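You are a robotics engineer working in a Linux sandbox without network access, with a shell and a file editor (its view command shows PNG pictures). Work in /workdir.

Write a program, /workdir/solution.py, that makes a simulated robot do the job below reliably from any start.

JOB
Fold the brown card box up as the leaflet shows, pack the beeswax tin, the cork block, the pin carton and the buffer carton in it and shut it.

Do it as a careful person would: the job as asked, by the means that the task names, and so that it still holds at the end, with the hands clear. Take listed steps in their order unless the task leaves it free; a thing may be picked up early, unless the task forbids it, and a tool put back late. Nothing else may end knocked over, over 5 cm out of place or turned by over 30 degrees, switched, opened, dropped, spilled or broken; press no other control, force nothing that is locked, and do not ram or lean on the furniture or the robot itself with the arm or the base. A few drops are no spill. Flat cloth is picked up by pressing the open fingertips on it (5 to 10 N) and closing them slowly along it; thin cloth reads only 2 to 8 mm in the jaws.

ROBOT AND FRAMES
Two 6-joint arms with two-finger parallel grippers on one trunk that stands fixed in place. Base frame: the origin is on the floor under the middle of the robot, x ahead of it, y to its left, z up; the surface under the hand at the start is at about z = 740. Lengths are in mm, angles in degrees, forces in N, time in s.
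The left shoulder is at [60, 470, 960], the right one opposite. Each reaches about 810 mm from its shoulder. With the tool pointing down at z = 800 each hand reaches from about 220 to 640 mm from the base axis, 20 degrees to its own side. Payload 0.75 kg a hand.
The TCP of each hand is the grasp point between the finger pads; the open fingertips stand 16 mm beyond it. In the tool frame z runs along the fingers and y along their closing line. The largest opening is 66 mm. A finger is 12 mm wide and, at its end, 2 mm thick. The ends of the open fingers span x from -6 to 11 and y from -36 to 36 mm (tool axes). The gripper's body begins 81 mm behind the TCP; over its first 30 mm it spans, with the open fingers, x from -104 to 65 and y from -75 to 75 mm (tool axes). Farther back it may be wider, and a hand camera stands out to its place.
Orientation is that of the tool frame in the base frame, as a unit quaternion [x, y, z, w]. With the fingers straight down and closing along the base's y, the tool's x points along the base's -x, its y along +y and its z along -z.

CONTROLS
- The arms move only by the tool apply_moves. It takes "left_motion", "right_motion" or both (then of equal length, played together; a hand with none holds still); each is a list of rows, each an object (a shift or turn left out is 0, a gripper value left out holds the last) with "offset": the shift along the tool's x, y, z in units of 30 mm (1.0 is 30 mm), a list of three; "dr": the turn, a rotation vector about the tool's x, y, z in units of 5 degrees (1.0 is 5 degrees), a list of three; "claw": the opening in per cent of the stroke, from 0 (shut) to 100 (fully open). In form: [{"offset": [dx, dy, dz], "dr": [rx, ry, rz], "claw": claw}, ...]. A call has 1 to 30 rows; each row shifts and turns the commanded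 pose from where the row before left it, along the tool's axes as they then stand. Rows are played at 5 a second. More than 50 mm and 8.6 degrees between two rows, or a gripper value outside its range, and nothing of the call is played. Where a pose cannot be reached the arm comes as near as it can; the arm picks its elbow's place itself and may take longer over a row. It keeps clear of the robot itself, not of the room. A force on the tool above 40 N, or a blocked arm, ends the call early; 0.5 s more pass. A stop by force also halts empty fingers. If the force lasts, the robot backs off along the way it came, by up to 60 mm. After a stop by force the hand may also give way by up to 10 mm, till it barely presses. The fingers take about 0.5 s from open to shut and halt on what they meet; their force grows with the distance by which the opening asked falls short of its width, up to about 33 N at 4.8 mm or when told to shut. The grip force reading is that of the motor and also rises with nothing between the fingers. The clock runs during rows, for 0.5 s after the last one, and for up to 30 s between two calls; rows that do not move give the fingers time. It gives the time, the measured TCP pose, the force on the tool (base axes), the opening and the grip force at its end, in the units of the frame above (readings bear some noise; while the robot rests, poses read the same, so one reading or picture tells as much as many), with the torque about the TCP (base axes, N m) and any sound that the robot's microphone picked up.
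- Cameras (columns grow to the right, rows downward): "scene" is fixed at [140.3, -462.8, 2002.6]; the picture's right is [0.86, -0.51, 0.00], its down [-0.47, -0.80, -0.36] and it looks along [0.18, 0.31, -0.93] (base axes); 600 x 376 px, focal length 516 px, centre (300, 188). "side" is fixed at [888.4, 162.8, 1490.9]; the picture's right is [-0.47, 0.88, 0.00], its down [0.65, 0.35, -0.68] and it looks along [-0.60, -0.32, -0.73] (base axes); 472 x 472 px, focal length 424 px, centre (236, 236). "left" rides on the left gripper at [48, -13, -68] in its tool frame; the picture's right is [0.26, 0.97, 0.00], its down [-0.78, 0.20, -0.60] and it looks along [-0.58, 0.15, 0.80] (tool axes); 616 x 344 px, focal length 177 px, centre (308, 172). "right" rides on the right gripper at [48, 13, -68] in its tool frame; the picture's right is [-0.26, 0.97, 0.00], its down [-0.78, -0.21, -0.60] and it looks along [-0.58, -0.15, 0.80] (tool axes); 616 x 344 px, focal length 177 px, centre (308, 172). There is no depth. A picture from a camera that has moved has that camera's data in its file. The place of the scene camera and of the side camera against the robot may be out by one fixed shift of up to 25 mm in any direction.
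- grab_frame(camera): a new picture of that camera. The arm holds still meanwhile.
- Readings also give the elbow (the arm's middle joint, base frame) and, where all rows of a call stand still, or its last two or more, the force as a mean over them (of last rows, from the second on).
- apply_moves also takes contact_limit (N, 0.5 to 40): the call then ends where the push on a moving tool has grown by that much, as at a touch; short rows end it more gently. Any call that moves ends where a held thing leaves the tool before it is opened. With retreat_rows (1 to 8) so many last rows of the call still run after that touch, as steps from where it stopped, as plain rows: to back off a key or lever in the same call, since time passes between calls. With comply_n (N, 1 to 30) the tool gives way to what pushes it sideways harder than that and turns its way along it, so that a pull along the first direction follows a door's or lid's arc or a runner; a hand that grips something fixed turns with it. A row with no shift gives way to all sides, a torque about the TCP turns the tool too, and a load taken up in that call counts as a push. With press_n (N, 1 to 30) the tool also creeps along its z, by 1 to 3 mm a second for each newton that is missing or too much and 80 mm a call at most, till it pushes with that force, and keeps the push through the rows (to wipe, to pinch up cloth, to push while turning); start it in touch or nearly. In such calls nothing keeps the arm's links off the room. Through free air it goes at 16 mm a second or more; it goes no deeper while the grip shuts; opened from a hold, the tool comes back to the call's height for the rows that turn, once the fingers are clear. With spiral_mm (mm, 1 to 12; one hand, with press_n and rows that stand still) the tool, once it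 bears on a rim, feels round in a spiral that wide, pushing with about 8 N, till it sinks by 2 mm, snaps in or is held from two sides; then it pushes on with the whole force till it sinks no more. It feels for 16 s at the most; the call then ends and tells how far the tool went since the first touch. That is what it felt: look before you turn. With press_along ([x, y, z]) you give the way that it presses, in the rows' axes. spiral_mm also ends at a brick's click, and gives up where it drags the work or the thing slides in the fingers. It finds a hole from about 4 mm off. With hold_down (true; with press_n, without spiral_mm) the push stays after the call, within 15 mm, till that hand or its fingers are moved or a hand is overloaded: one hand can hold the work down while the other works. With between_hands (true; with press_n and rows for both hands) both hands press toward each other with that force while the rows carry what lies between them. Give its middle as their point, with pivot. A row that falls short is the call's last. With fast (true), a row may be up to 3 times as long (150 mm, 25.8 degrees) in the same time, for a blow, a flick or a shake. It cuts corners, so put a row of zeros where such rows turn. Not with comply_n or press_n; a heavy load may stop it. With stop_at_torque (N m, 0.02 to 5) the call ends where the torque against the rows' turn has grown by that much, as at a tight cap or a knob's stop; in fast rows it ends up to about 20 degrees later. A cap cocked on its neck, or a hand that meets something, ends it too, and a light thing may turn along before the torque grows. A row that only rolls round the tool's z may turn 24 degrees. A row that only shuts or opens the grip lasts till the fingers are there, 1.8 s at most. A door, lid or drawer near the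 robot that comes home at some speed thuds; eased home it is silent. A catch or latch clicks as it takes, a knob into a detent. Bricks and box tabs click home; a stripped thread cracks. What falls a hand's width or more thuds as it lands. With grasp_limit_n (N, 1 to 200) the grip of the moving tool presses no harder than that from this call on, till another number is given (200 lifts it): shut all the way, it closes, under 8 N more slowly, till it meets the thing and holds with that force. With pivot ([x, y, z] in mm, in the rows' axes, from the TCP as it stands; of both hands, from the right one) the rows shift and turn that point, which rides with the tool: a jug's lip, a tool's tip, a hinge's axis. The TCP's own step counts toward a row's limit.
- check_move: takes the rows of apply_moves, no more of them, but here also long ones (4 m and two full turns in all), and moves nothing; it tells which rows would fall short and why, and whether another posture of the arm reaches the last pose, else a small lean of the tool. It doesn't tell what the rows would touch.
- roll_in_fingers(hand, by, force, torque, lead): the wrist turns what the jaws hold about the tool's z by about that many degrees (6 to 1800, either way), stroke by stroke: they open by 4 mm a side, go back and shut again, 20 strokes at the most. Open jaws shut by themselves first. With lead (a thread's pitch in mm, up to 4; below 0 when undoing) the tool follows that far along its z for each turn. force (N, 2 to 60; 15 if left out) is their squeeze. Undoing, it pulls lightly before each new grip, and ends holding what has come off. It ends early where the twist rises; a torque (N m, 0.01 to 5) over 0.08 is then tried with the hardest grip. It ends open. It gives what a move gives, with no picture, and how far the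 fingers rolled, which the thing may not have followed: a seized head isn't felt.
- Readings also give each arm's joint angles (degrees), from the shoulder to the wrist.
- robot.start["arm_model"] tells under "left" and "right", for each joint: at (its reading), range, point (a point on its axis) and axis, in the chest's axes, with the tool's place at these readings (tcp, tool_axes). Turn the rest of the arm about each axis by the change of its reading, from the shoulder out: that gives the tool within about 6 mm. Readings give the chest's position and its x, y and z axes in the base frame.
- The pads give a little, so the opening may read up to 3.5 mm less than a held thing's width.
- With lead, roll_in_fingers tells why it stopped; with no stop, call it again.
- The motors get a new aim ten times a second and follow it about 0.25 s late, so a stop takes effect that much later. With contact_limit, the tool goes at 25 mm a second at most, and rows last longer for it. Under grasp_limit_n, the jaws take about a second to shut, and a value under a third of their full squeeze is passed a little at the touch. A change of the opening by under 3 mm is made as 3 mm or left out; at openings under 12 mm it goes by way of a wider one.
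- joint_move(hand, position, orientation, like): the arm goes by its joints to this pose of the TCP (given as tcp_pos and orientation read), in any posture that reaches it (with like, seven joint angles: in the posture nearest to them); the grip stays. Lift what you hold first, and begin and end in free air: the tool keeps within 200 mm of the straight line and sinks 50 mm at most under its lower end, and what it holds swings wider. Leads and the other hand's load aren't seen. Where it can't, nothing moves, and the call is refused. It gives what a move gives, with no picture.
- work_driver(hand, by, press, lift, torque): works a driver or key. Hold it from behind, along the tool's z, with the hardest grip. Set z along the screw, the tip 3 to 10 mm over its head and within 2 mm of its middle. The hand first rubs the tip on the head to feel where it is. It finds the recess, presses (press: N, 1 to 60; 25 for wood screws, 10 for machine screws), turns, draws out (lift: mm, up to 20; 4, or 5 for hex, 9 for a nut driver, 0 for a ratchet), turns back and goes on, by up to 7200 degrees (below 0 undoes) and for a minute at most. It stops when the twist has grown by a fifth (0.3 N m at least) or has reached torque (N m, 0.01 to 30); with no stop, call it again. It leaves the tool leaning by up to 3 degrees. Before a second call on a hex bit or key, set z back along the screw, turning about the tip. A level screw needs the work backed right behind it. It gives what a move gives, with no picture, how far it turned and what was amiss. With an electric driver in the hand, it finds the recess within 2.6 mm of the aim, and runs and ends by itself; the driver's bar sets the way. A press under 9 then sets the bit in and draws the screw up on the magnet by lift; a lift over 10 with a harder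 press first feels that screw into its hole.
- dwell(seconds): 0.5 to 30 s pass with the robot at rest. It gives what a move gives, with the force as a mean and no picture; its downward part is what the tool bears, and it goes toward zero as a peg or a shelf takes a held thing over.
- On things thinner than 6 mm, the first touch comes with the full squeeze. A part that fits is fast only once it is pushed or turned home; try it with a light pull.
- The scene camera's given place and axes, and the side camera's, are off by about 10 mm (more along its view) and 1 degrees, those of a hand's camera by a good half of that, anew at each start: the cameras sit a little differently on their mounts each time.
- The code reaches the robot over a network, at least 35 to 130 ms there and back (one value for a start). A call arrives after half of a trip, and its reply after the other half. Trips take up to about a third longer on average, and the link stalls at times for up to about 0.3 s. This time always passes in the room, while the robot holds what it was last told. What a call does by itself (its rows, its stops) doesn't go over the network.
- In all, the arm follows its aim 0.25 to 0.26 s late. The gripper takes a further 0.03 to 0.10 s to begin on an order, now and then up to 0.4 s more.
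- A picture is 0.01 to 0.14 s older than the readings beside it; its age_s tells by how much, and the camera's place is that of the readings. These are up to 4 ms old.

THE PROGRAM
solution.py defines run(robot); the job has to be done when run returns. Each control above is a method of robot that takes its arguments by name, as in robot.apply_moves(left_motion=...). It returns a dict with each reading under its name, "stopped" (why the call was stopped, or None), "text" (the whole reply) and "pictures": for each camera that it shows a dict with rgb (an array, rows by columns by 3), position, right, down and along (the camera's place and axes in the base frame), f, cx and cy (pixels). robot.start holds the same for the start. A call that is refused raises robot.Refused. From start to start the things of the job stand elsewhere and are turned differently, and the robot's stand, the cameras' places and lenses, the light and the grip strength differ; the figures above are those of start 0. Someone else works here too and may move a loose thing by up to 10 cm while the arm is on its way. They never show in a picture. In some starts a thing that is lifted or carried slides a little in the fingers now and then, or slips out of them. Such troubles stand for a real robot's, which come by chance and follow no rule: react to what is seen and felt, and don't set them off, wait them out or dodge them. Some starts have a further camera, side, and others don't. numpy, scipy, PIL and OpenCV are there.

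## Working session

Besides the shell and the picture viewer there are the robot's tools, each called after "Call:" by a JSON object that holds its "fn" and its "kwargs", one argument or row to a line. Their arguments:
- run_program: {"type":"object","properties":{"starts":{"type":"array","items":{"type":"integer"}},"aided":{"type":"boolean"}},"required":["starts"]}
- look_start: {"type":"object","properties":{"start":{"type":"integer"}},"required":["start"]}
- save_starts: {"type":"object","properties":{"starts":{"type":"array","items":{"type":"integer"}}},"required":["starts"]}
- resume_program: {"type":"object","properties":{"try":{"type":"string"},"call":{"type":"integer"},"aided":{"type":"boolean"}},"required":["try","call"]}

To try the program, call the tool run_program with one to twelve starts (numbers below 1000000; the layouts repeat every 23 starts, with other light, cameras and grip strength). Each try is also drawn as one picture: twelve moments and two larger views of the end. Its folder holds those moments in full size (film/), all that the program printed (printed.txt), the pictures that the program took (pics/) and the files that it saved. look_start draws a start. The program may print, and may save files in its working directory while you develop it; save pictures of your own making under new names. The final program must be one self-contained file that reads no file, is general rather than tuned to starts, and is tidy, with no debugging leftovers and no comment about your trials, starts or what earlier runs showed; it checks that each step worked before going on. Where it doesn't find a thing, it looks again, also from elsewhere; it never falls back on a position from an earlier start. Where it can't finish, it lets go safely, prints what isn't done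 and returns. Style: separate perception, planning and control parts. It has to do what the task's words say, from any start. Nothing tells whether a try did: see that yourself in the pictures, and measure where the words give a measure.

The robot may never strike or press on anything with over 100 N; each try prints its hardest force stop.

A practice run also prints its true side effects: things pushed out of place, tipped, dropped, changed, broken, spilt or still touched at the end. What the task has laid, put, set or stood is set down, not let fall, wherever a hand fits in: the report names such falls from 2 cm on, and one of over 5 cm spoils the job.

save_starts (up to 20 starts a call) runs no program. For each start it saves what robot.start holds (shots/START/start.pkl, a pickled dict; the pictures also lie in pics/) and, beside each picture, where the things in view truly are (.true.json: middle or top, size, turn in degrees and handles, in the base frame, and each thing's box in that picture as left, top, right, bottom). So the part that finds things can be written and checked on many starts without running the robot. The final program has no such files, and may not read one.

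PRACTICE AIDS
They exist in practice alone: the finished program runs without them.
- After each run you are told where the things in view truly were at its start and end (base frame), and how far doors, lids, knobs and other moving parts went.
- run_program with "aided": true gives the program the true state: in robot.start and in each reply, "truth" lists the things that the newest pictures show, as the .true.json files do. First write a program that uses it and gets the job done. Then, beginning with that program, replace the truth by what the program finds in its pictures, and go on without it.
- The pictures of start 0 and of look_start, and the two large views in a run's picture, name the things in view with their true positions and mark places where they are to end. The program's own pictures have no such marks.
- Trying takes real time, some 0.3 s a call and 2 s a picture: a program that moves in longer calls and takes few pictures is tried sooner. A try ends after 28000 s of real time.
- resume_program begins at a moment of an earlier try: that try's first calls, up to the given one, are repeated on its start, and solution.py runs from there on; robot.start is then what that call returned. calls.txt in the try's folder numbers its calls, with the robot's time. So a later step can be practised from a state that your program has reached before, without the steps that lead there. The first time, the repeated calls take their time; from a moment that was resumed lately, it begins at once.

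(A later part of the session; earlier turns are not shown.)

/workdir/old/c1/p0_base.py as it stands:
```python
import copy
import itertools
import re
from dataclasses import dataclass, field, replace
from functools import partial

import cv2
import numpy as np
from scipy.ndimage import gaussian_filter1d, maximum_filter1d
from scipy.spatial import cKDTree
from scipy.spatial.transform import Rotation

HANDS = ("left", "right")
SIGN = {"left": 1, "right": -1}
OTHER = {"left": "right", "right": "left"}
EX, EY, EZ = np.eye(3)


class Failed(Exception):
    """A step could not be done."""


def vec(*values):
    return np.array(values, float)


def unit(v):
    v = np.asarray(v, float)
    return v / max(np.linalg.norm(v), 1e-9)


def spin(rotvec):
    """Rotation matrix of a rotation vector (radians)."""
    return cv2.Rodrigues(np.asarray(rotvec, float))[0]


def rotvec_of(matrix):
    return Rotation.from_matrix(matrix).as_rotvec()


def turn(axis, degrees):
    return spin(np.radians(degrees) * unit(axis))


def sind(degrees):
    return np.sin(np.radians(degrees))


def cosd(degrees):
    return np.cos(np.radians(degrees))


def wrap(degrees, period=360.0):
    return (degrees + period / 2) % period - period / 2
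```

```bash
cd /workdir && cat src/head.txt src/p0_base.py src/p1_model.py src/p2_see.py
```

```text
"""Fold the card box as its leaflet shows, pack the four goods in it and shut it.

Model       the box as hinged panels, the goods and the arms' kinematics.
Perception  fits the edges of that model to the pictures; one belief holds the
            things' places, the creases' angles and the errors of arms and cameras.
Control     turns goals for the fingertips into rows for the soft arms.
Planning    the moves of each step, in the frame of the box.
The job     does the steps in order, and looks at what has come of each.
"""
import copy
import itertools
import re
from contextlib import suppress
from dataclasses import dataclass, field, replace
from functools import partial

import cv2
import numpy as np
from scipy.ndimage import gaussian_filter1d, maximum_filter1d
from scipy.spatial import cKDTree
from scipy.spatial.transform import Rotation

HANDS = ("left", "right")
SIGN = {"left": 1, "right": -1}
OTHER = {"left": "right", "right": "left"}
EX, EY, EZ = np.eye(3)


class Failed(Exception):
    """A step could not be done."""


def vec(*values):
    return np.array(values, float)


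def unit(v):
    v = np.asarray(v, float)
    return v / max(np.linalg.norm(v), 1e-9)


def spin(rotvec):
    """Rotation matrix of a rotation vector (radians)."""
    return cv2.Rodrigues(np.asarray(rotvec, float))[0]


def rotvec_of(matrix):
    return Rotation.from_matrix(matrix).as_rotvec()


def turn(axis, degrees):
    return spin(np.radians(degrees) * unit(axis))


def sind(degrees):
    return np.sin(np.radians(degrees))


def cosd(degrees):
    return np.cos(np.radians(degrees))


def wrap(degrees, period=360.0):
    return (degrees + period / 2) % period - period / 2
from p0_base import *

# ----------------------------------------------------------------------------
# The box. Its frame lies on the table under the middle of the base, with X
# toward the lid, Y to the left and Z up.
# ----------------------------------------------------------------------------

TABLE = 740.0
CARD = 3.0


@dataclass
class Panel:
    parent: str
    hinge: np.ndarray       # a point on its crease
    out: np.ndarray         # from the crease toward the free edge, when flat
    outline: np.ndarray

    def __post_init__(self):
        self.axis = np.cross(self.out, EZ)


def make_panels():
    panels = {}

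    def add(name, parent, hinge, out, outline):
        panels[name] = Panel(parent, vec(*hinge, CARD / 2), out, np.array(outline, float))

    def strip(x0, y0, x1, y1):
        return [(x0, -y0), (x1, -y1), (x1, y1), (x0, y0)]

    add("base", "", (0, 0), EX, strip(-61.5, 106.5, 61.5, 106.5))
    add("front wall", "base", (-61.5, 0), -EX, strip(-61.5, 106.5, -104.6, 106.5))
    add("wall top", "front wall", (-104.6, 0), -EX, strip(-104.6, 104, -111.1, 104))
    add("inner wall", "wall top", (-111.1, 0), -EX, strip(-111.1, 103.5, -150.5, 100))
    add("back wall", "base", (61.5, 0), EX, strip(61.5, 105.5, 104.7, 105.5))
    add("lid", "back wall", (104.7, 0), EX, strip(104.7, 102, 217.5, 102))
    add("flap", "lid", (217.5, 0), EX, strip(217.5, 96, 252.5, 85.5))
    for hand, s in SIGN.items():
        side, flip = hand + " side", vec(1, s)
        add(side, "base", (0, s * 106.5), s * EY, flip * [
            (-58.3, 106.5), (58.3, 106.5), (58.3, 149.7), (-58.3, 149.7)])
        add(hand + " front ear", side, (-58.3, s * 128), -EX, flip * [
            (-58.3, 109.5), (-58.3, 147.6), (-94, 147.6), (-112.5, 138), (-112.5, 109.5)])
        add(hand + " back ear", side, (58.3, s * 128), EX, flip * [
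            (58.3, 110), (58.3, 147.6), (90, 147.6), (109, 137.5), (109, 110)])
        add(hand + " wing", "lid", (160, s * 102), s * EY, flip * [
            (110, 102), (119, 117.5), (150, 137), (198, 137), (211, 102)])
    return panels


def make_lines():
    """Cut edges (panel, ends, outward normal) and creases (ends) of the flat blank."""
    creases = {}
    for name, panel in PANELS.items():
        ends = panel.outline[np.abs((panel.outline - panel.hinge[:2]) @ panel.out[:2]) < 0.1]
        if panel.parent:
            creases[name] = np.insert(ends, 2, CARD / 2, axis=1)
    cuts = []
    for name, panel in PANELS.items():
        joined = [creases[n] for n in creases if name in (n, PANELS[n].parent)]
        slots = [np.array([(x, s * y) for x, y in SLOT]) for s in (1, -1) if name == "base"]
        for outline in [panel.outline] + slots:
            for start, end in zip(outline, np.roll(outline, -1, 0)):
                outward = unit((end - start)[::-1] * [1, -1])
                outward *= np.sign(outward @ (start - outline.mean(0))) * (1 if outline is panel.outline else -1)
                if not any(np.abs((ends[:, :2] - start) @ outward).max() < 0.1 for ends in joined):
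                    cuts.append((name, start, end, outward))
    return cuts, creases


PANELS = make_panels()
SLOT = [(-57.5, 40), (-52.5, 40), (-52.5, 76), (-57.5, 76)]
CUTS, CREASES = make_lines()
LATCHED = {"front wall": 89.5, "wall top": 83, "inner wall": 96, "left side": 89, "right side": 89,
           "left front ear": 89.5, "right front ear": 89.5}      # once the inner wall's tabs are home


def beyond(name):
    """A panel and all that hang on it."""
    return [name] + [n for child, panel in PANELS.items() if panel.parent == name for n in beyond(child)]


def panel_frames(angles):
    """Turn and shift that carry each panel from the flat blank to its folded place."""
    frames = {"": (np.eye(3), np.zeros(3))}
    for name, panel in PANELS.items():
        rot, shift = frames[panel.parent]
        fold = turn(panel.axis, angles.get(name, 0.0))
        frames[name] = rot @ fold, shift + rot @ (panel.hinge - fold @ panel.hinge)
    return frames


@dataclass
class Box:
    """Where the box is and how far each crease is folded. The root panel lies on the table."""
    origin: np.ndarray
    heading: float
    angles: dict = field(default_factory=lambda: dict.fromkeys(CREASES, 0.0))
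    root: str = "base"

    @property
    def rot(self):
        return turn(EZ, self.heading)

    def at(self, *point):
        return self.origin + self.rot @ np.ravel(point)

    def frames(self):
        frames = panel_frames(self.angles)
        rot = self.rot @ frames[self.root][0].T
        shift = self.origin - rot @ frames[self.root][1]
        return {name: (rot @ frames[name][0], rot @ frames[name][1] + shift) for name in PANELS}


# ----------------------------------------------------------------------------
# The goods and the arms
# ----------------------------------------------------------------------------

BOARD = 9.0         # thickness of the boards that the goods lie on
ITEM_HEIGHT = 18.0
TIP = 16.0          # fingertips beyond the TCP
STROKE = 66.0       # largest opening
JOINTS = [0, 1, 3, 4, 5, 6]
BODY = np.array([(x, s * y, z) for x, y, z in ((37, 77, -87), (-37, 77, -87), (65, 25, -86), (-105, 22, -103))
                 for s in (1, -1)])                 # the gripper's low corners, from between the fingertips
STAND_EDGE = vec(180, 0, 850)                       # the top front edge of the robot's stand


def rectangle(length, width):
    return np.array([(-1, -1), (1, -1), (1, 1), (-1, 1)]) * vec(length, width) / 2


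def circle(diameter):
    return np.array([(cosd(a), sind(a)) for a in range(0, 360, 20)]) * diameter / 2


@dataclass
class Item:
    hand: str
    colour: str
    width: float            # between the fingers
    outline: np.ndarray
    label: np.ndarray = None

    @property
    def round(self):
        return len(self.outline) > 4


ITEMS = {"beeswax tin": Item("left", "yellow", 51, circle(51), circle(47.5)),
         "cork block": Item("left", "brown", 36, rectangle(56, 36)),
         "pin carton": Item("right", "blue", 36, rectangle(56, 36), rectangle(49.5, 24.5)),
         "buffer carton": Item("right", "green", 36, rectangle(56, 36), rectangle(49.5, 24.5))}


class Chain:
    """Kinematics of one arm, up to the middle between the fingertips."""

    def __init__(self, model, chest):
        self.rest = np.radians(np.array(model["at"])[JOINTS])
        self.limits = np.radians(np.array(model["range"])[JOINTS])
        self.points = np.array(model["point"])[JOINTS] + chest
        self.axes = np.array([unit(a) for a in np.array(model["axis"])[JOINTS]])
        self.tool = Rotation.from_matrix(np.array(model["tool_axes"]).T).as_matrix()
        self.tip = np.array(model["tcp"]) + chest + TIP * self.tool[:, 2]

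    def forward(self, q):
        """Tip, tool axes and Jacobian at the joint angles q."""
        rot, shift = np.eye(3), np.zeros(3)
        points, axes = np.zeros((6, 3)), np.zeros((6, 3))
        for i in range(6):
            points[i], axes[i] = rot @ self.points[i] + shift, rot @ self.axes[i]
            rot = rot @ spin(self.axes[i] * (q[i] - self.rest[i]))
            shift = points[i] - rot @ self.points[i]
        tip = rot @ self.tip + shift
        return tip, rot @ self.tool, np.vstack([np.cross(axes, tip - points).T, axes.T])

    def inverse(self, tip, rot, q):
        """Joint angles near q for a pose, and by how much they miss it."""
        weight = vec(1, 1, 1, 200, 200, 200)
        for _ in range(60):
            at, axes, jac = self.forward(q)
            miss = weight * np.r_[tip - at, rotvec_of(rot @ axes.T)]
            if np.linalg.norm(miss) < 0.02:
                break
            jac = jac * weight[:, None]
            step = np.linalg.solve(jac.T @ jac + 25 * np.eye(6), jac.T @ miss)
            q = np.clip(q + step / max(1, np.abs(step).max() / 0.3), *self.limits.T)
        return q, np.linalg.norm(miss)

    def posture(self, tip, rot):
        """Joint angles for a pose with the elbow up and the wrist unflipped, and by how much they miss it."""
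        q = self.rest * [1, 1, 1, 1, 1, 0]
        q[0] = self.bearing(tip)
        swing = self.forward(q)[1].T @ rot
        q[5] = np.arctan2(swing[1, 0] - swing[0, 1], swing[0, 0] + swing[1, 1]) * np.sign(self.axes[5] @ self.tool[:, 2])
        tries = (self.inverse(tip, rot, q + [0, 0, 0, 0, 0, turns]) for turns in (0, -np.sign(q[5]) * np.pi))
        first = next(tries)
        return first if first[1] < 1 else min(first, *tries, key=lambda found: found[1])

    def bearing(self, tip):
        """The angle of the first joint at which the arm points at a place."""
        now, wanted = (np.arctan2(*(point - self.points[0])[1::-1]) for point in (self.tip, tip))
        return self.rest[0] + (wanted - now) * np.sign(self.axes[0][2])
from p1_model import *

# ----------------------------------------------------------------------------
# Perception: pictures
# ----------------------------------------------------------------------------

NEUTRAL = 0.25      # edge strength that speaks neither for nor against a fit
PIECE = 14.0        # pixels of an edge that are judged together
STEP, BAND, FLUTES = range(3)   # how an edge shows: sharp, as a crease in flat card, or as a cut across the flutes


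def blur(image, sigma):
    return cv2.GaussianBlur(image, (0, 0), sigma)


def disc(radius):
    return cv2.getStructuringElement(cv2.MORPH_ELLIPSE, (2 * radius + 1, 2 * radius + 1))


def large_parts(mask, least):
    _, labels, stats, _ = cv2.connectedComponentsWithStats(mask.astype(np.uint8))
    return (stats[labels, cv2.CC_STAT_AREA] >= least) & (labels > 0)


class View:
    """A picture and the camera that took it."""

    def __init__(self, picture):
        self.rgb = np.asarray(picture["rgb"])
        self.position = np.array(picture["position"], float)
        axes = np.array([picture[key] for key in ("right", "down", "along")])
        self.axes = Rotation.from_matrix(axes.T).as_matrix()
        self.f = picture["f"]
        self.centre = vec(picture["cx"], picture["cy"]) - 0.5
        self.size = np.array(self.rgb.shape[1::-1])
        self.planes = colour_planes(self.rgb)

    def moved(self, shift, rot, pivot):
        """The same picture from a camera that is turned about a pivot and shifted."""
        view = copy.copy(self)
        view.position = pivot + shift + rot @ (self.position - pivot)
        view.axes = rot @ self.axes
        return view

    def local(self, points):
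        return (points - self.position) @ self.axes

    def pixels(self, local):
        return self.centre + self.f * local[..., :2] / np.maximum(local[..., 2:], 5)

    def project(self, points):
        return self.pixels(self.local(points))

    def from_above(self, centre, half, z, cell):
        """Points of a level rectangle, their colours, and where those show no robot."""
        xs, ys = (np.arange(c - h, c + h, cell) for c, h in zip(centre, half))
        points = np.stack(np.meshgrid(xs, ys, [z]), -1)[:, :, 0]
        pixels = self.project(points).astype(np.float32)
        colours = cv2.remap(self.rgb, pixels, None, cv2.INTER_LINEAR).astype(np.float32)
        return points, colours, cv2.remap(self.planes[..., 3], pixels, None, cv2.INTER_LINEAR) > 0.5


def robot_mask(rgb):
    """The black and grey parts of the robot."""
    smooth = blur(rgb.astype(np.float32), 1.0)
    value = smooth.max(2) / np.percentile(smooth[..., 0], 90)
    grey = smooth[..., 2] > 0.78 * smooth[..., 0]
    dark = ((value < 0.24) | (grey & (value < 0.46))).astype(np.uint8)
    core = cv2.morphologyEx(dark, cv2.MORPH_OPEN, disc(3))
    robot = large_parts(core, 900).astype(np.uint8)
    for _ in range(4):
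        robot = cv2.dilate(robot, disc(2)) & dark
    return cv2.dilate(robot, disc(2)) > 0


def colour_planes(rgb):
    """Lightness, a tint that is lower on card than on wood, warmth, and what is not robot."""
    red, green, blue = cv2.split(np.log(blur(rgb.astype(np.float32), 0.5) + 10))
    free = ~robot_mask(rgb)
    return np.dstack([(red + green + blue) / 3, red - 1.7 * green + 0.7 * blue, red - blue,
                      free.astype(np.float32)])


def finger_corner(rgb, near, toward):
    """The pixel of a dark fingertip that lies farthest in a direction."""
    u, v = np.round(near).astype(int) - 30
    patch = cv2.resize(rgb[v:v + 60, u:u + 60, 0], None, fx=4, fy=4, interpolation=cv2.INTER_CUBIC)
    dark = patch <= np.percentile(patch, [5, 70]).mean()
    _, labels, stats, _ = cv2.connectedComponentsWithStats(dark.astype(np.uint8))
    pixels = np.argwhere(labels == 1 + stats[1:, cv2.CC_STAT_AREA].argmax())[:, ::-1]
    return (pixels[(pixels @ toward).argmax()] + 0.5) / 4 - 0.5 + [u, v]


def colour_masks(colours):
    """Where a picture of the table shows each colour, after the wood's usual one."""
    red, green, blue = cv2.split(np.log(blur(colours, 0.7) + 10))
    warmth, greenness = red - blue, green - red
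    wooden = (warmth > 0.15) & (red > 4.4)
    wood = np.median(warmth[wooden]) if wooden.any() else 0.5
    masks = {"yellow": (green - 0.65 * red - 0.35 * blue > 0.1) & (warmth > 0.25) & (greenness < 0.15),
             "blue": (warmth < -0.35) & (blue - green > 0.1),
             "green": (greenness > 0.22) & (green - blue > 0.08)}
    masks["brown"] = (warmth > 0.55 * wood) & ~masks["yellow"]
< truncated lines 373-527 >
... warmth):
    """How much of a sharp edge there is along each profile (0 to 1)."""
    trust = np.clip(np.exp(light) / 130, 0, 1)
    slope = np.sqrt(np.gradient(light, axis=1) ** 2 + (6 * trust * smooth(tint, 1.3, 1)) ** 2
                    + (0.7 * trust * smooth(warmth, 0.8, 1)) ** 2)
    around = smooth(slope, 4)
    peak = np.maximum(slope - 0.85 * around, 0)
    return peak / (peak + 0.008 + 0.35 * around)


def band_strength(light, tint, widths):
    """How much of a soft dark band of a given width there is along each profile."""
    depth = np.zeros_like(light)
    sigmas = vec(1.2, 2.0, 3.2)
    nearest = np.abs(np.log(sigmas / widths[:, None])).argmin(1)
    for i, sigma in enumerate(sigmas):
        level = smooth((light - 1.5 * tint)[nearest == i], 0.6 * sigma)
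        away = int(2.2 * sigma + 0.5)
        sides = np.roll(level, away, 1) - level, np.roll(level, -away, 1) - level
        depth[nearest == i] = np.maximum(np.minimum(*sides) + 0.3 * np.maximum(*sides), 0)
    return depth ** 2 / (depth ** 2 + 0.045 ** 2)


def flute_strength(strips):
    """How much of a narrow dashed line there is across each strip of lightness."""
    ripple = np.abs(np.diff(strips, axis=1)).mean(1)
    peak = np.maximum(ripple - smooth(ripple, 4), 0)
    return peak ** 2 / (peak ** 2 + 0.035 ** 2)


def crowding(pixels, normals, length, fluted):
    """How many pieces like it lie on each piece in the picture, itself included."""
    offsets = pixels[None] - pixels[:, None]
    across = np.einsum("nka,na->nk", offsets, normals)
    along = np.sqrt(np.maximum((offsets ** 2).sum(2) - across ** 2, 0))
    overlap = np.exp(-across ** 2 / 3) * np.clip(1 - 2 * along / (length + length.T), 0, 1)
    return (overlap * (np.abs(normals @ normals.T) > 0.95) * (fluted == fluted[:, None])).sum(1).clip(1)


def profiles(view, edges, reach):
    """For each piece in view: part, weight, motion across itself, and what lies across it."""
    pixels = view.project(edges.points)
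    chosen = ((pixels > -reach / 2) & (pixels < view.size + reach / 2)).all(1)
    chosen &= view.local(edges.points)[:, 2] > 25
    chosen[0] = True
    edges, pixels = edges.take(chosen), pixels[chosen]
    local = view.local(edges.points)
    piece = view.project(edges.points + edges.along / 2) - view.project(edges.points - edges.along / 2)
    length = np.linalg.norm(piece, axis=1, keepdims=True) + 1e-9
    normals = piece[:, ::-1] * [1, -1] / length
    moved = view.pixels(local + 0.01 * edges.motion.transpose(2, 0, 1) @ view.axes)
    flow = 100 * np.einsum("kna,na->nk", moved - pixels, normals)

    stretch = np.linspace(-0.44, 0.44, 9)[:, None] * (piece / length * np.clip(length, 7, 2 * PIECE))[:, None]
    across = np.arange(-reach - 8, reach + 9)[:, None] * normals[:, None]
    grid = (pixels[:, None, None] + stretch[:, :, None] + across[:, None]).astype(np.float32)
    strips = cv2.remap(view.planes, grid.reshape(-1, grid.shape[2], 2), None, cv2.INTER_LINEAR)
    strips = strips.reshape(*grid.shape[:3], 4)
    light, tint, warmth, free = np.moveaxis(strips.mean(1), -1, 0)
    bands = band_strength(light, tint, 1.5 * view.f / np.maximum(local[:, 2], 25))
    strength = np.choose(edges.kinds[:, None], [step_strength(light, tint, warmth), bands, flute_strength(strips[..., 0])])
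    seen = smooth(free, 1.0) > 0.99
    weights = edges.weights * np.minimum(length[:, 0] / PIECE, 1.3) / crowding(pixels, normals, length, edges.kinds == FLUTES)
    return edges.parts, weights, flow, (strength * seen)[:, 8:-8], seen[:, 8:-8]


class Match:
    """The edges of a model laid over pictures, with what these show across each piece."""

    def __init__(self, scenes, reach):
        self.scenes, self.reach = scenes, reach
        self.parts, self.weights, self.flow, self.strength, self.seen = map(
            np.concatenate, zip(*(profiles(view, edges, reach) for view, edges in scenes)))
        self.gain = (maximum_filter1d(self.strength, 2, axis=1) - NEUTRAL) * self.seen

    def read(self, table, offsets):
        columns = np.clip(offsets + self.reach + 0.5, 0, 2 * self.reach).astype(np.int32)
        return table.ravel()[columns + np.arange(len(table)) * table.shape[1]]

    def pull(self, sigma):
        """For each place on a profile: where the edge near it lies, and how sure that is."""
        peaks = self.strength ** 3
        mass = smooth(peaks, sigma) + 1e-9
        places = smooth(peaks * np.arange(-self.reach, self.reach + 1), sigma) / mass
        return places, mass / (mass + 0.06 / sigma)

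    def search(self, start, sigmas, tries, rng):
        """Values of the unknowns, in units of their doubt, that fit best; the best first."""
        _, spans, ways = np.linalg.svd(self.flow * np.sqrt(self.weights)[:, None], full_matrices=False)
        ways = ways[:max(3, np.count_nonzero(spans > 1))].T
        flow, prior = self.flow @ ways, start @ ways
        pairs = (flow[:, :, None] * flow[:, None]).reshape(len(flow), -1)
        steps = 1.2 * rng.standard_normal((tries, len(prior))) - prior
        steps[0] = 0
        for sigma in sigmas:
            places, certainty = self.pull(sigma)
            for _ in range(3):
                offsets = steps @ flow.T
                weights = self.read(certainty, offsets) * self.weights / (sigma ** 2 + 1)
                known = (weights @ pairs).reshape(-1, len(prior), len(prior)) + np.eye(len(prior))
                wanted = (weights * self.read(places, offsets)) @ flow - prior
                steps = np.linalg.solve(known, wanted[..., None])[..., 0]
            worth = self.read(self.gain, steps @ flow.T) @ self.weights - 0.5 * ((steps + prior) ** 2).sum(1)
            steps = steps[np.argsort(-worth)[:max(len(steps) // 2, 1)]]
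        best = steps[:1]
        for step in steps:
            if len(best) < 4 and np.abs((best - step) @ flow.T).max(1).min() > 5:
                best = np.vstack([best, step])
        return (best + prior) @ ways.T

    def worth(self):
        return self.gain[:, self.reach] @ self.weights

    def known(self):
        """Information that the pictures give about the unknowns."""
        weights = self.pull(1.0)[1][:, self.reach] * self.weights / 4
        return self.flow.T @ (self.flow * weights[:, None])

    def support(self, parts=None):
        """Mean edge strength on some parts, and the number of their pieces in view."""
        weights = self.weights * self.seen[:, self.reach]
        if parts is not None:
            weights = weights * np.isin(self.parts, parts)
        return weights @ self.gain[:, self.reach] / (weights.sum() + 1e-6) + NEUTRAL, weights.sum()


# ----------------------------------------------------------------------------
# Perception: one estimate of the cameras, the arms' true angles and the things
# ----------------------------------------------------------------------------

JOINT_DOUBT = vec(1.0, 0.6, 0.6, 2.5, 1.8, 2.5)
HAND_MOUNT_DOUBT = vec(4, 4, 8, 0.5, 0.5, 0.5)
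SCENE_MOUNT_DOUBT = vec(15, 15, 25, 1, 1, 1)
SLACK_DOUBT = vec(0.9, 0.9, 0.9, 0.3, 0.3, 0.3)     # of a hand's pose, anew in each picture
FINGER_CORNER = vec(7.6, 33.8, 0.3)                 # of an open finger, from between the tips


class Belief:
    """Named groups of unknowns: their expected values, and the covariance of all."""

    def __init__(self, sizes, root):
        ends = np.cumsum(list(sizes.values()))
        self.slots = {name: np.arange(end - size, end) for (name, size), end in zip(sizes.items(), ends)}
        self.mean, self.cov, self.root = np.zeros(ends[-1]), 1e-4 * np.eye(ends[-1]), root

    def __getitem__(self, name):
        return self.mean[self.slots[name]]

    def shifted(self, step=0.0):
        other = copy.copy(self)
        other.mean, other.cov = self.mean + step, self.cov.copy()
        return other

    def set(self, name, mean, doubt):
        slots = self.slots[name]
        self.cov[slots] = self.cov[:, slots] = 0
        self.mean[slots], self.cov[slots, slots] = mean, np.square(doubt)

    def loosen(self, name, doubt):
        self.cov[self.slots[name], self.slots[name]] += np.square(doubt)

    def slopes(self, function):
        """Change of function(belief) with each unknown."""
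        steps = 1e-3 * np.eye(len(self.mean))
        return 1e3 * (np.array([function(self.shifted(step)) for step in steps]) - function(self)).T

    def measure(self, function, seen, doubt):
        """Take in a measured value of function(belief), unless it is far from the expected one."""
        slopes, miss = self.slopes(function), seen - function(self)
        inverse = np.linalg.inv(slopes @ self.cov @ slopes.T + doubt ** 2 * np.eye(len(miss)))
        if miss @ inverse @ miss < 25:
            gain = self.cov @ slopes.T @ inverse
            self.mean, self.cov = self.mean + gain @ miss, self.cov - gain @ slopes @ self.cov

    @property
    def latched(self):
        return self["wall top"][0] + self["inner wall"][0] > 160

    @property
    def box(self):
        x, y, heading = self["box"]
        return Box(vec(x, y, TABLE), heading, {name: self[name][0] for name in CREASES}, self.root)


def first_belief():
    cameras = {"scene mount": SCENE_MOUNT_DOUBT}
    for hand in HANDS:
        cameras.update({hand + " joints": JOINT_DOUBT, hand + " mount": HAND_MOUNT_DOUBT,
                        hand + " slack": SLACK_DOUBT})
    belief = Belief({**dict.fromkeys(cameras, 6), "box": 3, **dict.fromkeys(CREASES, 1),
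                     **dict.fromkeys(ITEMS, 4)}, "base")
    for name, doubt in cameras.items():
        belief.set(name, 0, doubt)
    return belief


class Shot:
    """A picture, with the joint angles at which a hand's camera took it."""

    def __init__(self, camera, picture, chain=None, q=None):
        self.camera, self.given, self.chain, self.q = camera, View(picture), chain, q
        self.read = chain.forward(q) if chain else None
        self.slopes = None

    def mounted(self, belief):
        view, mount = self.given, belief[self.camera + " mount"]
        return view.moved(view.axes @ mount[:3], spin(view.axes @ np.radians(mount[3:])), view.position)

    def view(self, belief):
        """The picture with the camera where it is believed to have been."""
        if not self.chain:
            return self.mounted(belief)
        tip, rot, _ = self.chain.forward(self.q + np.radians(belief[self.camera + " joints"]))
        slack = belief[self.camera + " slack"]
        return self.mounted(belief).moved(tip - self.read[0] + slack[:3],
                                          spin(np.radians(slack[3:])) @ rot @ self.read[1].T, self.read[0])

    def scene(self, belief, things):
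        """The view, and the edges of the things with their motion against it for all unknowns."""
        view, box, found = self.view(belief), belief.box, []
        if self.slopes is None:
            self.slopes = belief.slopes(
                lambda b: (lambda v: np.r_[v.position, rotvec_of(v.axes @ view.axes.T)])(self.view(b)))
        for thing in things:
            edges = box_edges(box, view) if thing == "box" else item_edges(thing, belief[thing], box, view)
            names = ["box", *CREASES] if thing == "box" else [thing]
            motion = -self.slopes[:3] - np.cross(self.slopes[3:].T, (edges.points - view.position)[:, None]).swapaxes(1, 2)
            motion[..., np.concatenate([belief.slots[name] for name in names])] = edges.motion
            found.append(vars(replace(edges, motion=motion)).values())
        return view, Edges(*map(np.concatenate, zip(*found)))

    def finger_corners(self, belief):
        tip, rot, _ = self.read
        corners = FINGER_CORNER * [(1, -SIGN[self.camera], 1), (1, SIGN[self.camera], 1)]
        return self.mounted(belief).project(tip + corners @ rot.T).ravel()

    def find_finger_corners(self, belief):
        ways = np.array([(1, -1), (-0.2, -1)]) * [SIGN[self.camera], 1]
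        expected = self.finger_corners(belief).reshape(2, 2)
        return np.concatenate([finger_corner(self.given.rgb, near, way) for near, way in zip(expected, ways)])


@dataclass
class Fit:
    belief: Belief
    worth: float
    match: Match


def fit_edges(prior, shots, things, tries=400, reach=60):
    """The belief that is left when the edges of the things are fitted to the shots."""
    prior, rng = prior.shifted(), np.random.default_rng(0)
    for hand in HANDS:
        prior.set(hand + " slack", 0, SLACK_DOUBT)
    root = np.linalg.cholesky(prior.cov + 1e-6 * np.eye(len(prior.mean)))

    def match_at(units, reach):
        scenes = [shot.scene(prior.shifted(root @ units), things) for shot in shots]
        return Match([(view, replace(edges, motion=edges.motion @ root)) for view, edges in scenes], reach)

    fits, none = [], np.zeros(len(root))
    for units in match_at(none, reach).search(none, (7, 4.5, 3, 2, 1.2), tries, rng):
        for near, sigmas in ((16, (3, 2, 1.2)), (8, (1.5, 1.0))):
            units = match_at(units, near).search(units, sigmas, 1, rng)[0]
        match = match_at(units, 4)
        fits.append(Fit(prior.shifted(root @ units), match.worth() - 0.5 * units @ units, match))
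    best = max(fits, key=lambda fit: fit.worth)
    best.belief.cov = root @ np.linalg.solve(best.match.known() + np.eye(len(root)), root.T)
    return best


def best_fit(priors, shots, things, **options):
    return max((fit_edges(prior, shots, things, **options) for prior in priors), key=lambda fit: fit.worth)


def find_box(belief, shots, centre, half):
    """Look for the box, folded as believed, anywhere in a range of x, y and heading."""
    ranked, rng = [], np.random.default_rng(0)
    steps = vec(50, 50, 12)
    for place in itertools.product(*(c + s * np.arange(-(h // s), h // s + 1) for c, h, s in zip(centre, half, steps))):
        guess = belief.shifted()
        guess.mean[guess.slots["box"]] = place
        root = np.eye(len(guess.mean))[:, guess.slots["box"]] * steps / 2

        def match_at(units, reach):
            scenes = [shot.scene(guess.shifted(root @ units), ["box"]) for shot in shots]
            return Match([(view, replace(edges, motion=edges.motion @ root)) for view, edges in scenes], reach)

        units = match_at(np.zeros(3), 30).search(np.zeros(3), (4, 2.5, 1.5), 60, rng)[0]
        guess.set("box", place + units * steps / 2, (6, 6, 2))
        ranked.append((match_at(np.zeros(3), 4).worth(), guess))
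    ranked.sort(key=lambda entry: -entry[0])
    return best_fit([guess for _, guess in ranked[:6]], shots, ["box"], tries=100)


def find_item(belief, shot, name, centre, half):
    """Look for an item anywhere in a range of x and y. Gives None if nothing is like it."""
    for place in item_guesses(shot.view(belief), ITEMS[name], centre, half):
        prior = belief.shifted()
        prior.set(name, [*place, TABLE + BOARD + ITEM_HEIGHT], (3, 3, 0.1 if ITEMS[name].round else 6, 2))
        return fit_edges(prior, [shot], [name], tries=100, reach=24)
    return None
```

```bash
cd /workdir && sed -n 95,262p src/p2_see.py
```

```text
    """Where a picture of the table shows each colour, after the wood's usual one."""
    red, green, blue = cv2.split(np.log(blur(colours, 0.7) + 10))
    warmth, greenness = red - blue, green - red
    wooden = (warmth > 0.15) & (red > 4.4)
    wood = np.median(warmth[wooden]) if wooden.any() else 0.5
    masks = {"yellow": (green - 0.65 * red - 0.35 * blue > 0.1) & (warmth > 0.25) & (greenness < 0.15),
             "blue": (warmth < -0.35) & (blue - green > 0.1),
             "green": (greenness > 0.22) & (green - blue > 0.08)}
    masks["brown"] = (warmth > 0.55 * wood) & ~masks["yellow"]
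    masks["white"] = (warmth < 0.5 * wood) & (green > np.percentile(green, 80) - 0.12)
    return masks


def obstacles(view):
    """Points on the rims of what stands on the table besides the card."""
    points, colours, free = view.from_above((470, -50), (270, 400), TABLE + BOARD / 2, 3.0)
    other = (~colour_masks(colours)["brown"] & free).astype(np.uint8)
    other = large_parts(cv2.morphologyEx(other, cv2.MORPH_OPEN, disc(2)), 250).astype(np.uint8)
    return points[other > cv2.erode(other, disc(1))]


def item_guesses(view, item, centre, half):
    """Likely places and headings of an item, by its colour and shape; the best first."""
    cell = 2.0
    points, colours, free = view.from_above(centre, half, TABLE + BOARD + ITEM_HEIGHT, cell)
    masks = colour_masks(colours)
    coloured = (masks[item.colour] & free).astype(np.float32)
    around = np.where(free, coloured, 0.5 * (item.colour == "brown")).astype(np.float32)
    filling = (masks["white"] & free).astype(np.float32)
    grid = cell * np.stack(np.meshgrid(*2 * [np.arange(-25, 26)]), -1).reshape(-1, 2)
    headings, scores = np.arange(0, 10 if item.round else 180, 10), []

    def share(mask, region):
        return cv2.filter2D(mask, -1, (region / region.sum()).reshape(51, 51), borderType=cv2.BORDER_REPLICATE)

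    for heading in headings:
        local = grid @ turn(EZ, heading)[:2, :2]
        top, near, far = (inside(item.outline + m * np.sign(item.outline) * (0.7 if item.round else 1), local)
                          for m in (0, 6, 13))
        if item.colour in ("blue", "green"):
            label = inside(item.label, local)
            score = 0.8 * share(coloured, top & ~label) + 0.2 * share(filling, label)
        else:
            score = share(coloured, top)
        scores.append(score - share(around, far & ~near))
    best, heading = np.max(scores, 0), headings[np.argmax(scores, 0)]
    peaks = np.argwhere((best == cv2.dilate(best, disc(10))) & (best > 0.25))
    peaks = sorted(map(tuple, peaks), key=lambda p: -best[p])[:3]
    return [vec(*points[p][:2], heading[p]) for p in peaks]


# ----------------------------------------------------------------------------
# Perception: fitting the edges of a model to pictures
# ----------------------------------------------------------------------------

@dataclass
class Edges:
    """Pieces of the edges of a model, and how the unknowns move them."""
    points: np.ndarray
    along: np.ndarray
    kinds: np.ndarray
    weights: np.ndarray
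    parts: np.ndarray
    motion: np.ndarray = None   # by piece, axis and unknown

    @classmethod
    def of_lines(cls, lines, view):
        """Cut lines (start, end, kind, weight, part) into pieces."""
        starts, ends, kinds, weights, parts = map(np.array, zip(*lines))
        distance = np.linalg.norm((starts + ends) / 2 - view.position, axis=1)
        length = np.minimum(PIECE * distance / view.f, 25)
        counts = (np.linalg.norm(ends - starts, axis=1) / length).astype(int) + 1
        line = np.repeat(np.arange(len(lines)), counts)
        along = ((ends - starts) / counts[:, None])[line]
        steps = np.concatenate([np.arange(count) + 0.5 for count in counts])
        return cls(starts[line] + steps[:, None] * along, along, kinds[line], weights[line], parts[line])

    def take(self, chosen):
        return Edges(*(values[chosen] for values in vars(self).values()))


def swing(points, pivot, axis):
    """Motion of points for each degree of a turn."""
    return np.radians(np.cross(axis, points - pivot))


def slides(points, pivot):
    """Motion of points with a thing's x, y and heading."""
    return [np.tile(EX, (len(points), 1)), np.tile(EY, (len(points), 1)), swing(points, pivot, EZ)]


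def inside(outline, points):
    """Which points lie in a convex outline."""
    sides = np.roll(outline, -1, 0) - outline
    offsets = points[:, None, :2] - outline
    turns = sides[:, 0] * offsets[..., 1] - sides[:, 1] * offsets[..., 0]
    return (turns > 0).all(1) | (turns < 0).all(1)


def unhidden(edges, frames, view):
    """Which pieces no panel of the box hides."""
    seen = np.ones(len(edges.points), bool)
    for name, (rot, shift) in frames.items():
        local, eye = (edges.points - shift) @ rot, (view.position - shift) @ rot
        height, eye_height = local[:, 2] - CARD / 2, eye[2] - CARD / 2
        behind = (height * np.sign(eye_height) < -1.2) & (edges.parts != name)
        share = (height / (height - eye_height + 1e-9))[behind, None]
        seen[behind] &= ~inside(PANELS[name].outline, local[behind] + share * (eye - local[behind]))
    return seen


def box_edges(box, view):
    """Visible edges of the box, moved by its x, y and heading and by each crease."""
    frames = box.frames()
    eyes = {name: (view.position - shift) @ rot for name, (rot, shift) in frames.items()}
    lines = []

    def add(name, start, end, kind=STEP, weight=1.0):
        rot, shift = frames[name]
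        lines.append((rot @ start + shift, rot @ end + shift, kind, weight, name))

    for name, start, end, outward in CUTS:
        sight = eyes[name] - np.append((start + end) / 2, 0)
        face = CARD * view.f * (sight[:2] @ outward) / (sight @ sight)      # pixels that the cut is wide
        if face > 0.8 and abs(outward[1]) > 0.6:
            add(name, np.append(start, CARD / 2), np.append(end, CARD / 2), FLUTES, min(face, 2.5))
        for z, in_view in ((CARD, eyes[name][2] > CARD), (0, eyes[name][2] < 0)):
            if in_view or face > 0:
                add(name, np.append(start, z), np.append(end, z))
    for name, (start, end) in CREASES.items():
        panel, angle = PANELS[name], box.angles[name]
        corner = CARD / 2 * (EZ + np.tan(np.radians(min(angle, 110) / 2)) * panel.out)
        side = 1 if min(eyes[name][2], eyes[panel.parent][2]) > CARD else -0.7
        add(name, start + side * corner, end + side * corner, BAND if angle < 15 else STEP)
    edges = Edges.of_lines(lines, view)
    motion = slides(edges.points, box.origin)
    for name in CREASES:
        (rot, shift), panel = frames[name], PANELS[name]
        carried = np.isin(edges.parts, beyond(name)) - float(box.root in beyond(name))
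        motion.append(carried[:, None] * swing(edges.points, rot @ panel.hinge + shift, rot @ panel.axis))
    return replace(edges, motion=np.stack(motion, -1)).take(unhidden(edges, frames, view))


def item_edges(name, place, box, view):
    """Visible edges of an item, moved by its x, y, heading and the height of its top."""
    item, rot, top = ITEMS[name], turn(EZ, place[2]), place[[0, 1, 3]]
    lines = []
    for outline in (item.outline, item.label):
        corners = np.insert(outline, 2, 0, axis=1) @ rot.T + top if outline is not None else []
        for start, end in zip(corners, np.roll(corners, -1, 0)):
            if outline is item.label or not item.round:
                lines.append((start, end, STEP, 1.0, name))
            if outline is item.outline and (view.position - start) @ np.cross(end - start, EZ) > 0:
                lines.append((start - ITEM_HEIGHT * EZ, end - ITEM_HEIGHT * EZ, STEP, 1.0, name))
    edges = Edges.of_lines(lines, view)
    motion = slides(edges.points, top) + [np.tile(EZ, (len(edges.points), 1))]
    return replace(edges, motion=np.stack(motion, -1)).take(unhidden(edges, box.frames(), view))


def smooth(profiles, sigma, order=0):
    return gaussian_filter1d(profiles, sigma, axis=1, order=order, mode="nearest")


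def step_strength(light, tint, warmth):
    """How much of a sharp edge there is along each profile (0 to 1)."""
    trust = np.clip(np.exp(light) / 130, 0, 1)
    slope = np.sqrt(np.gradient(light, axis=1) ** 2 + (6 * trust * smooth(tint, 1.3, 1)) ** 2
                    + (0.7 * trust * smooth(warmth, 0.8, 1)) ** 2)
```

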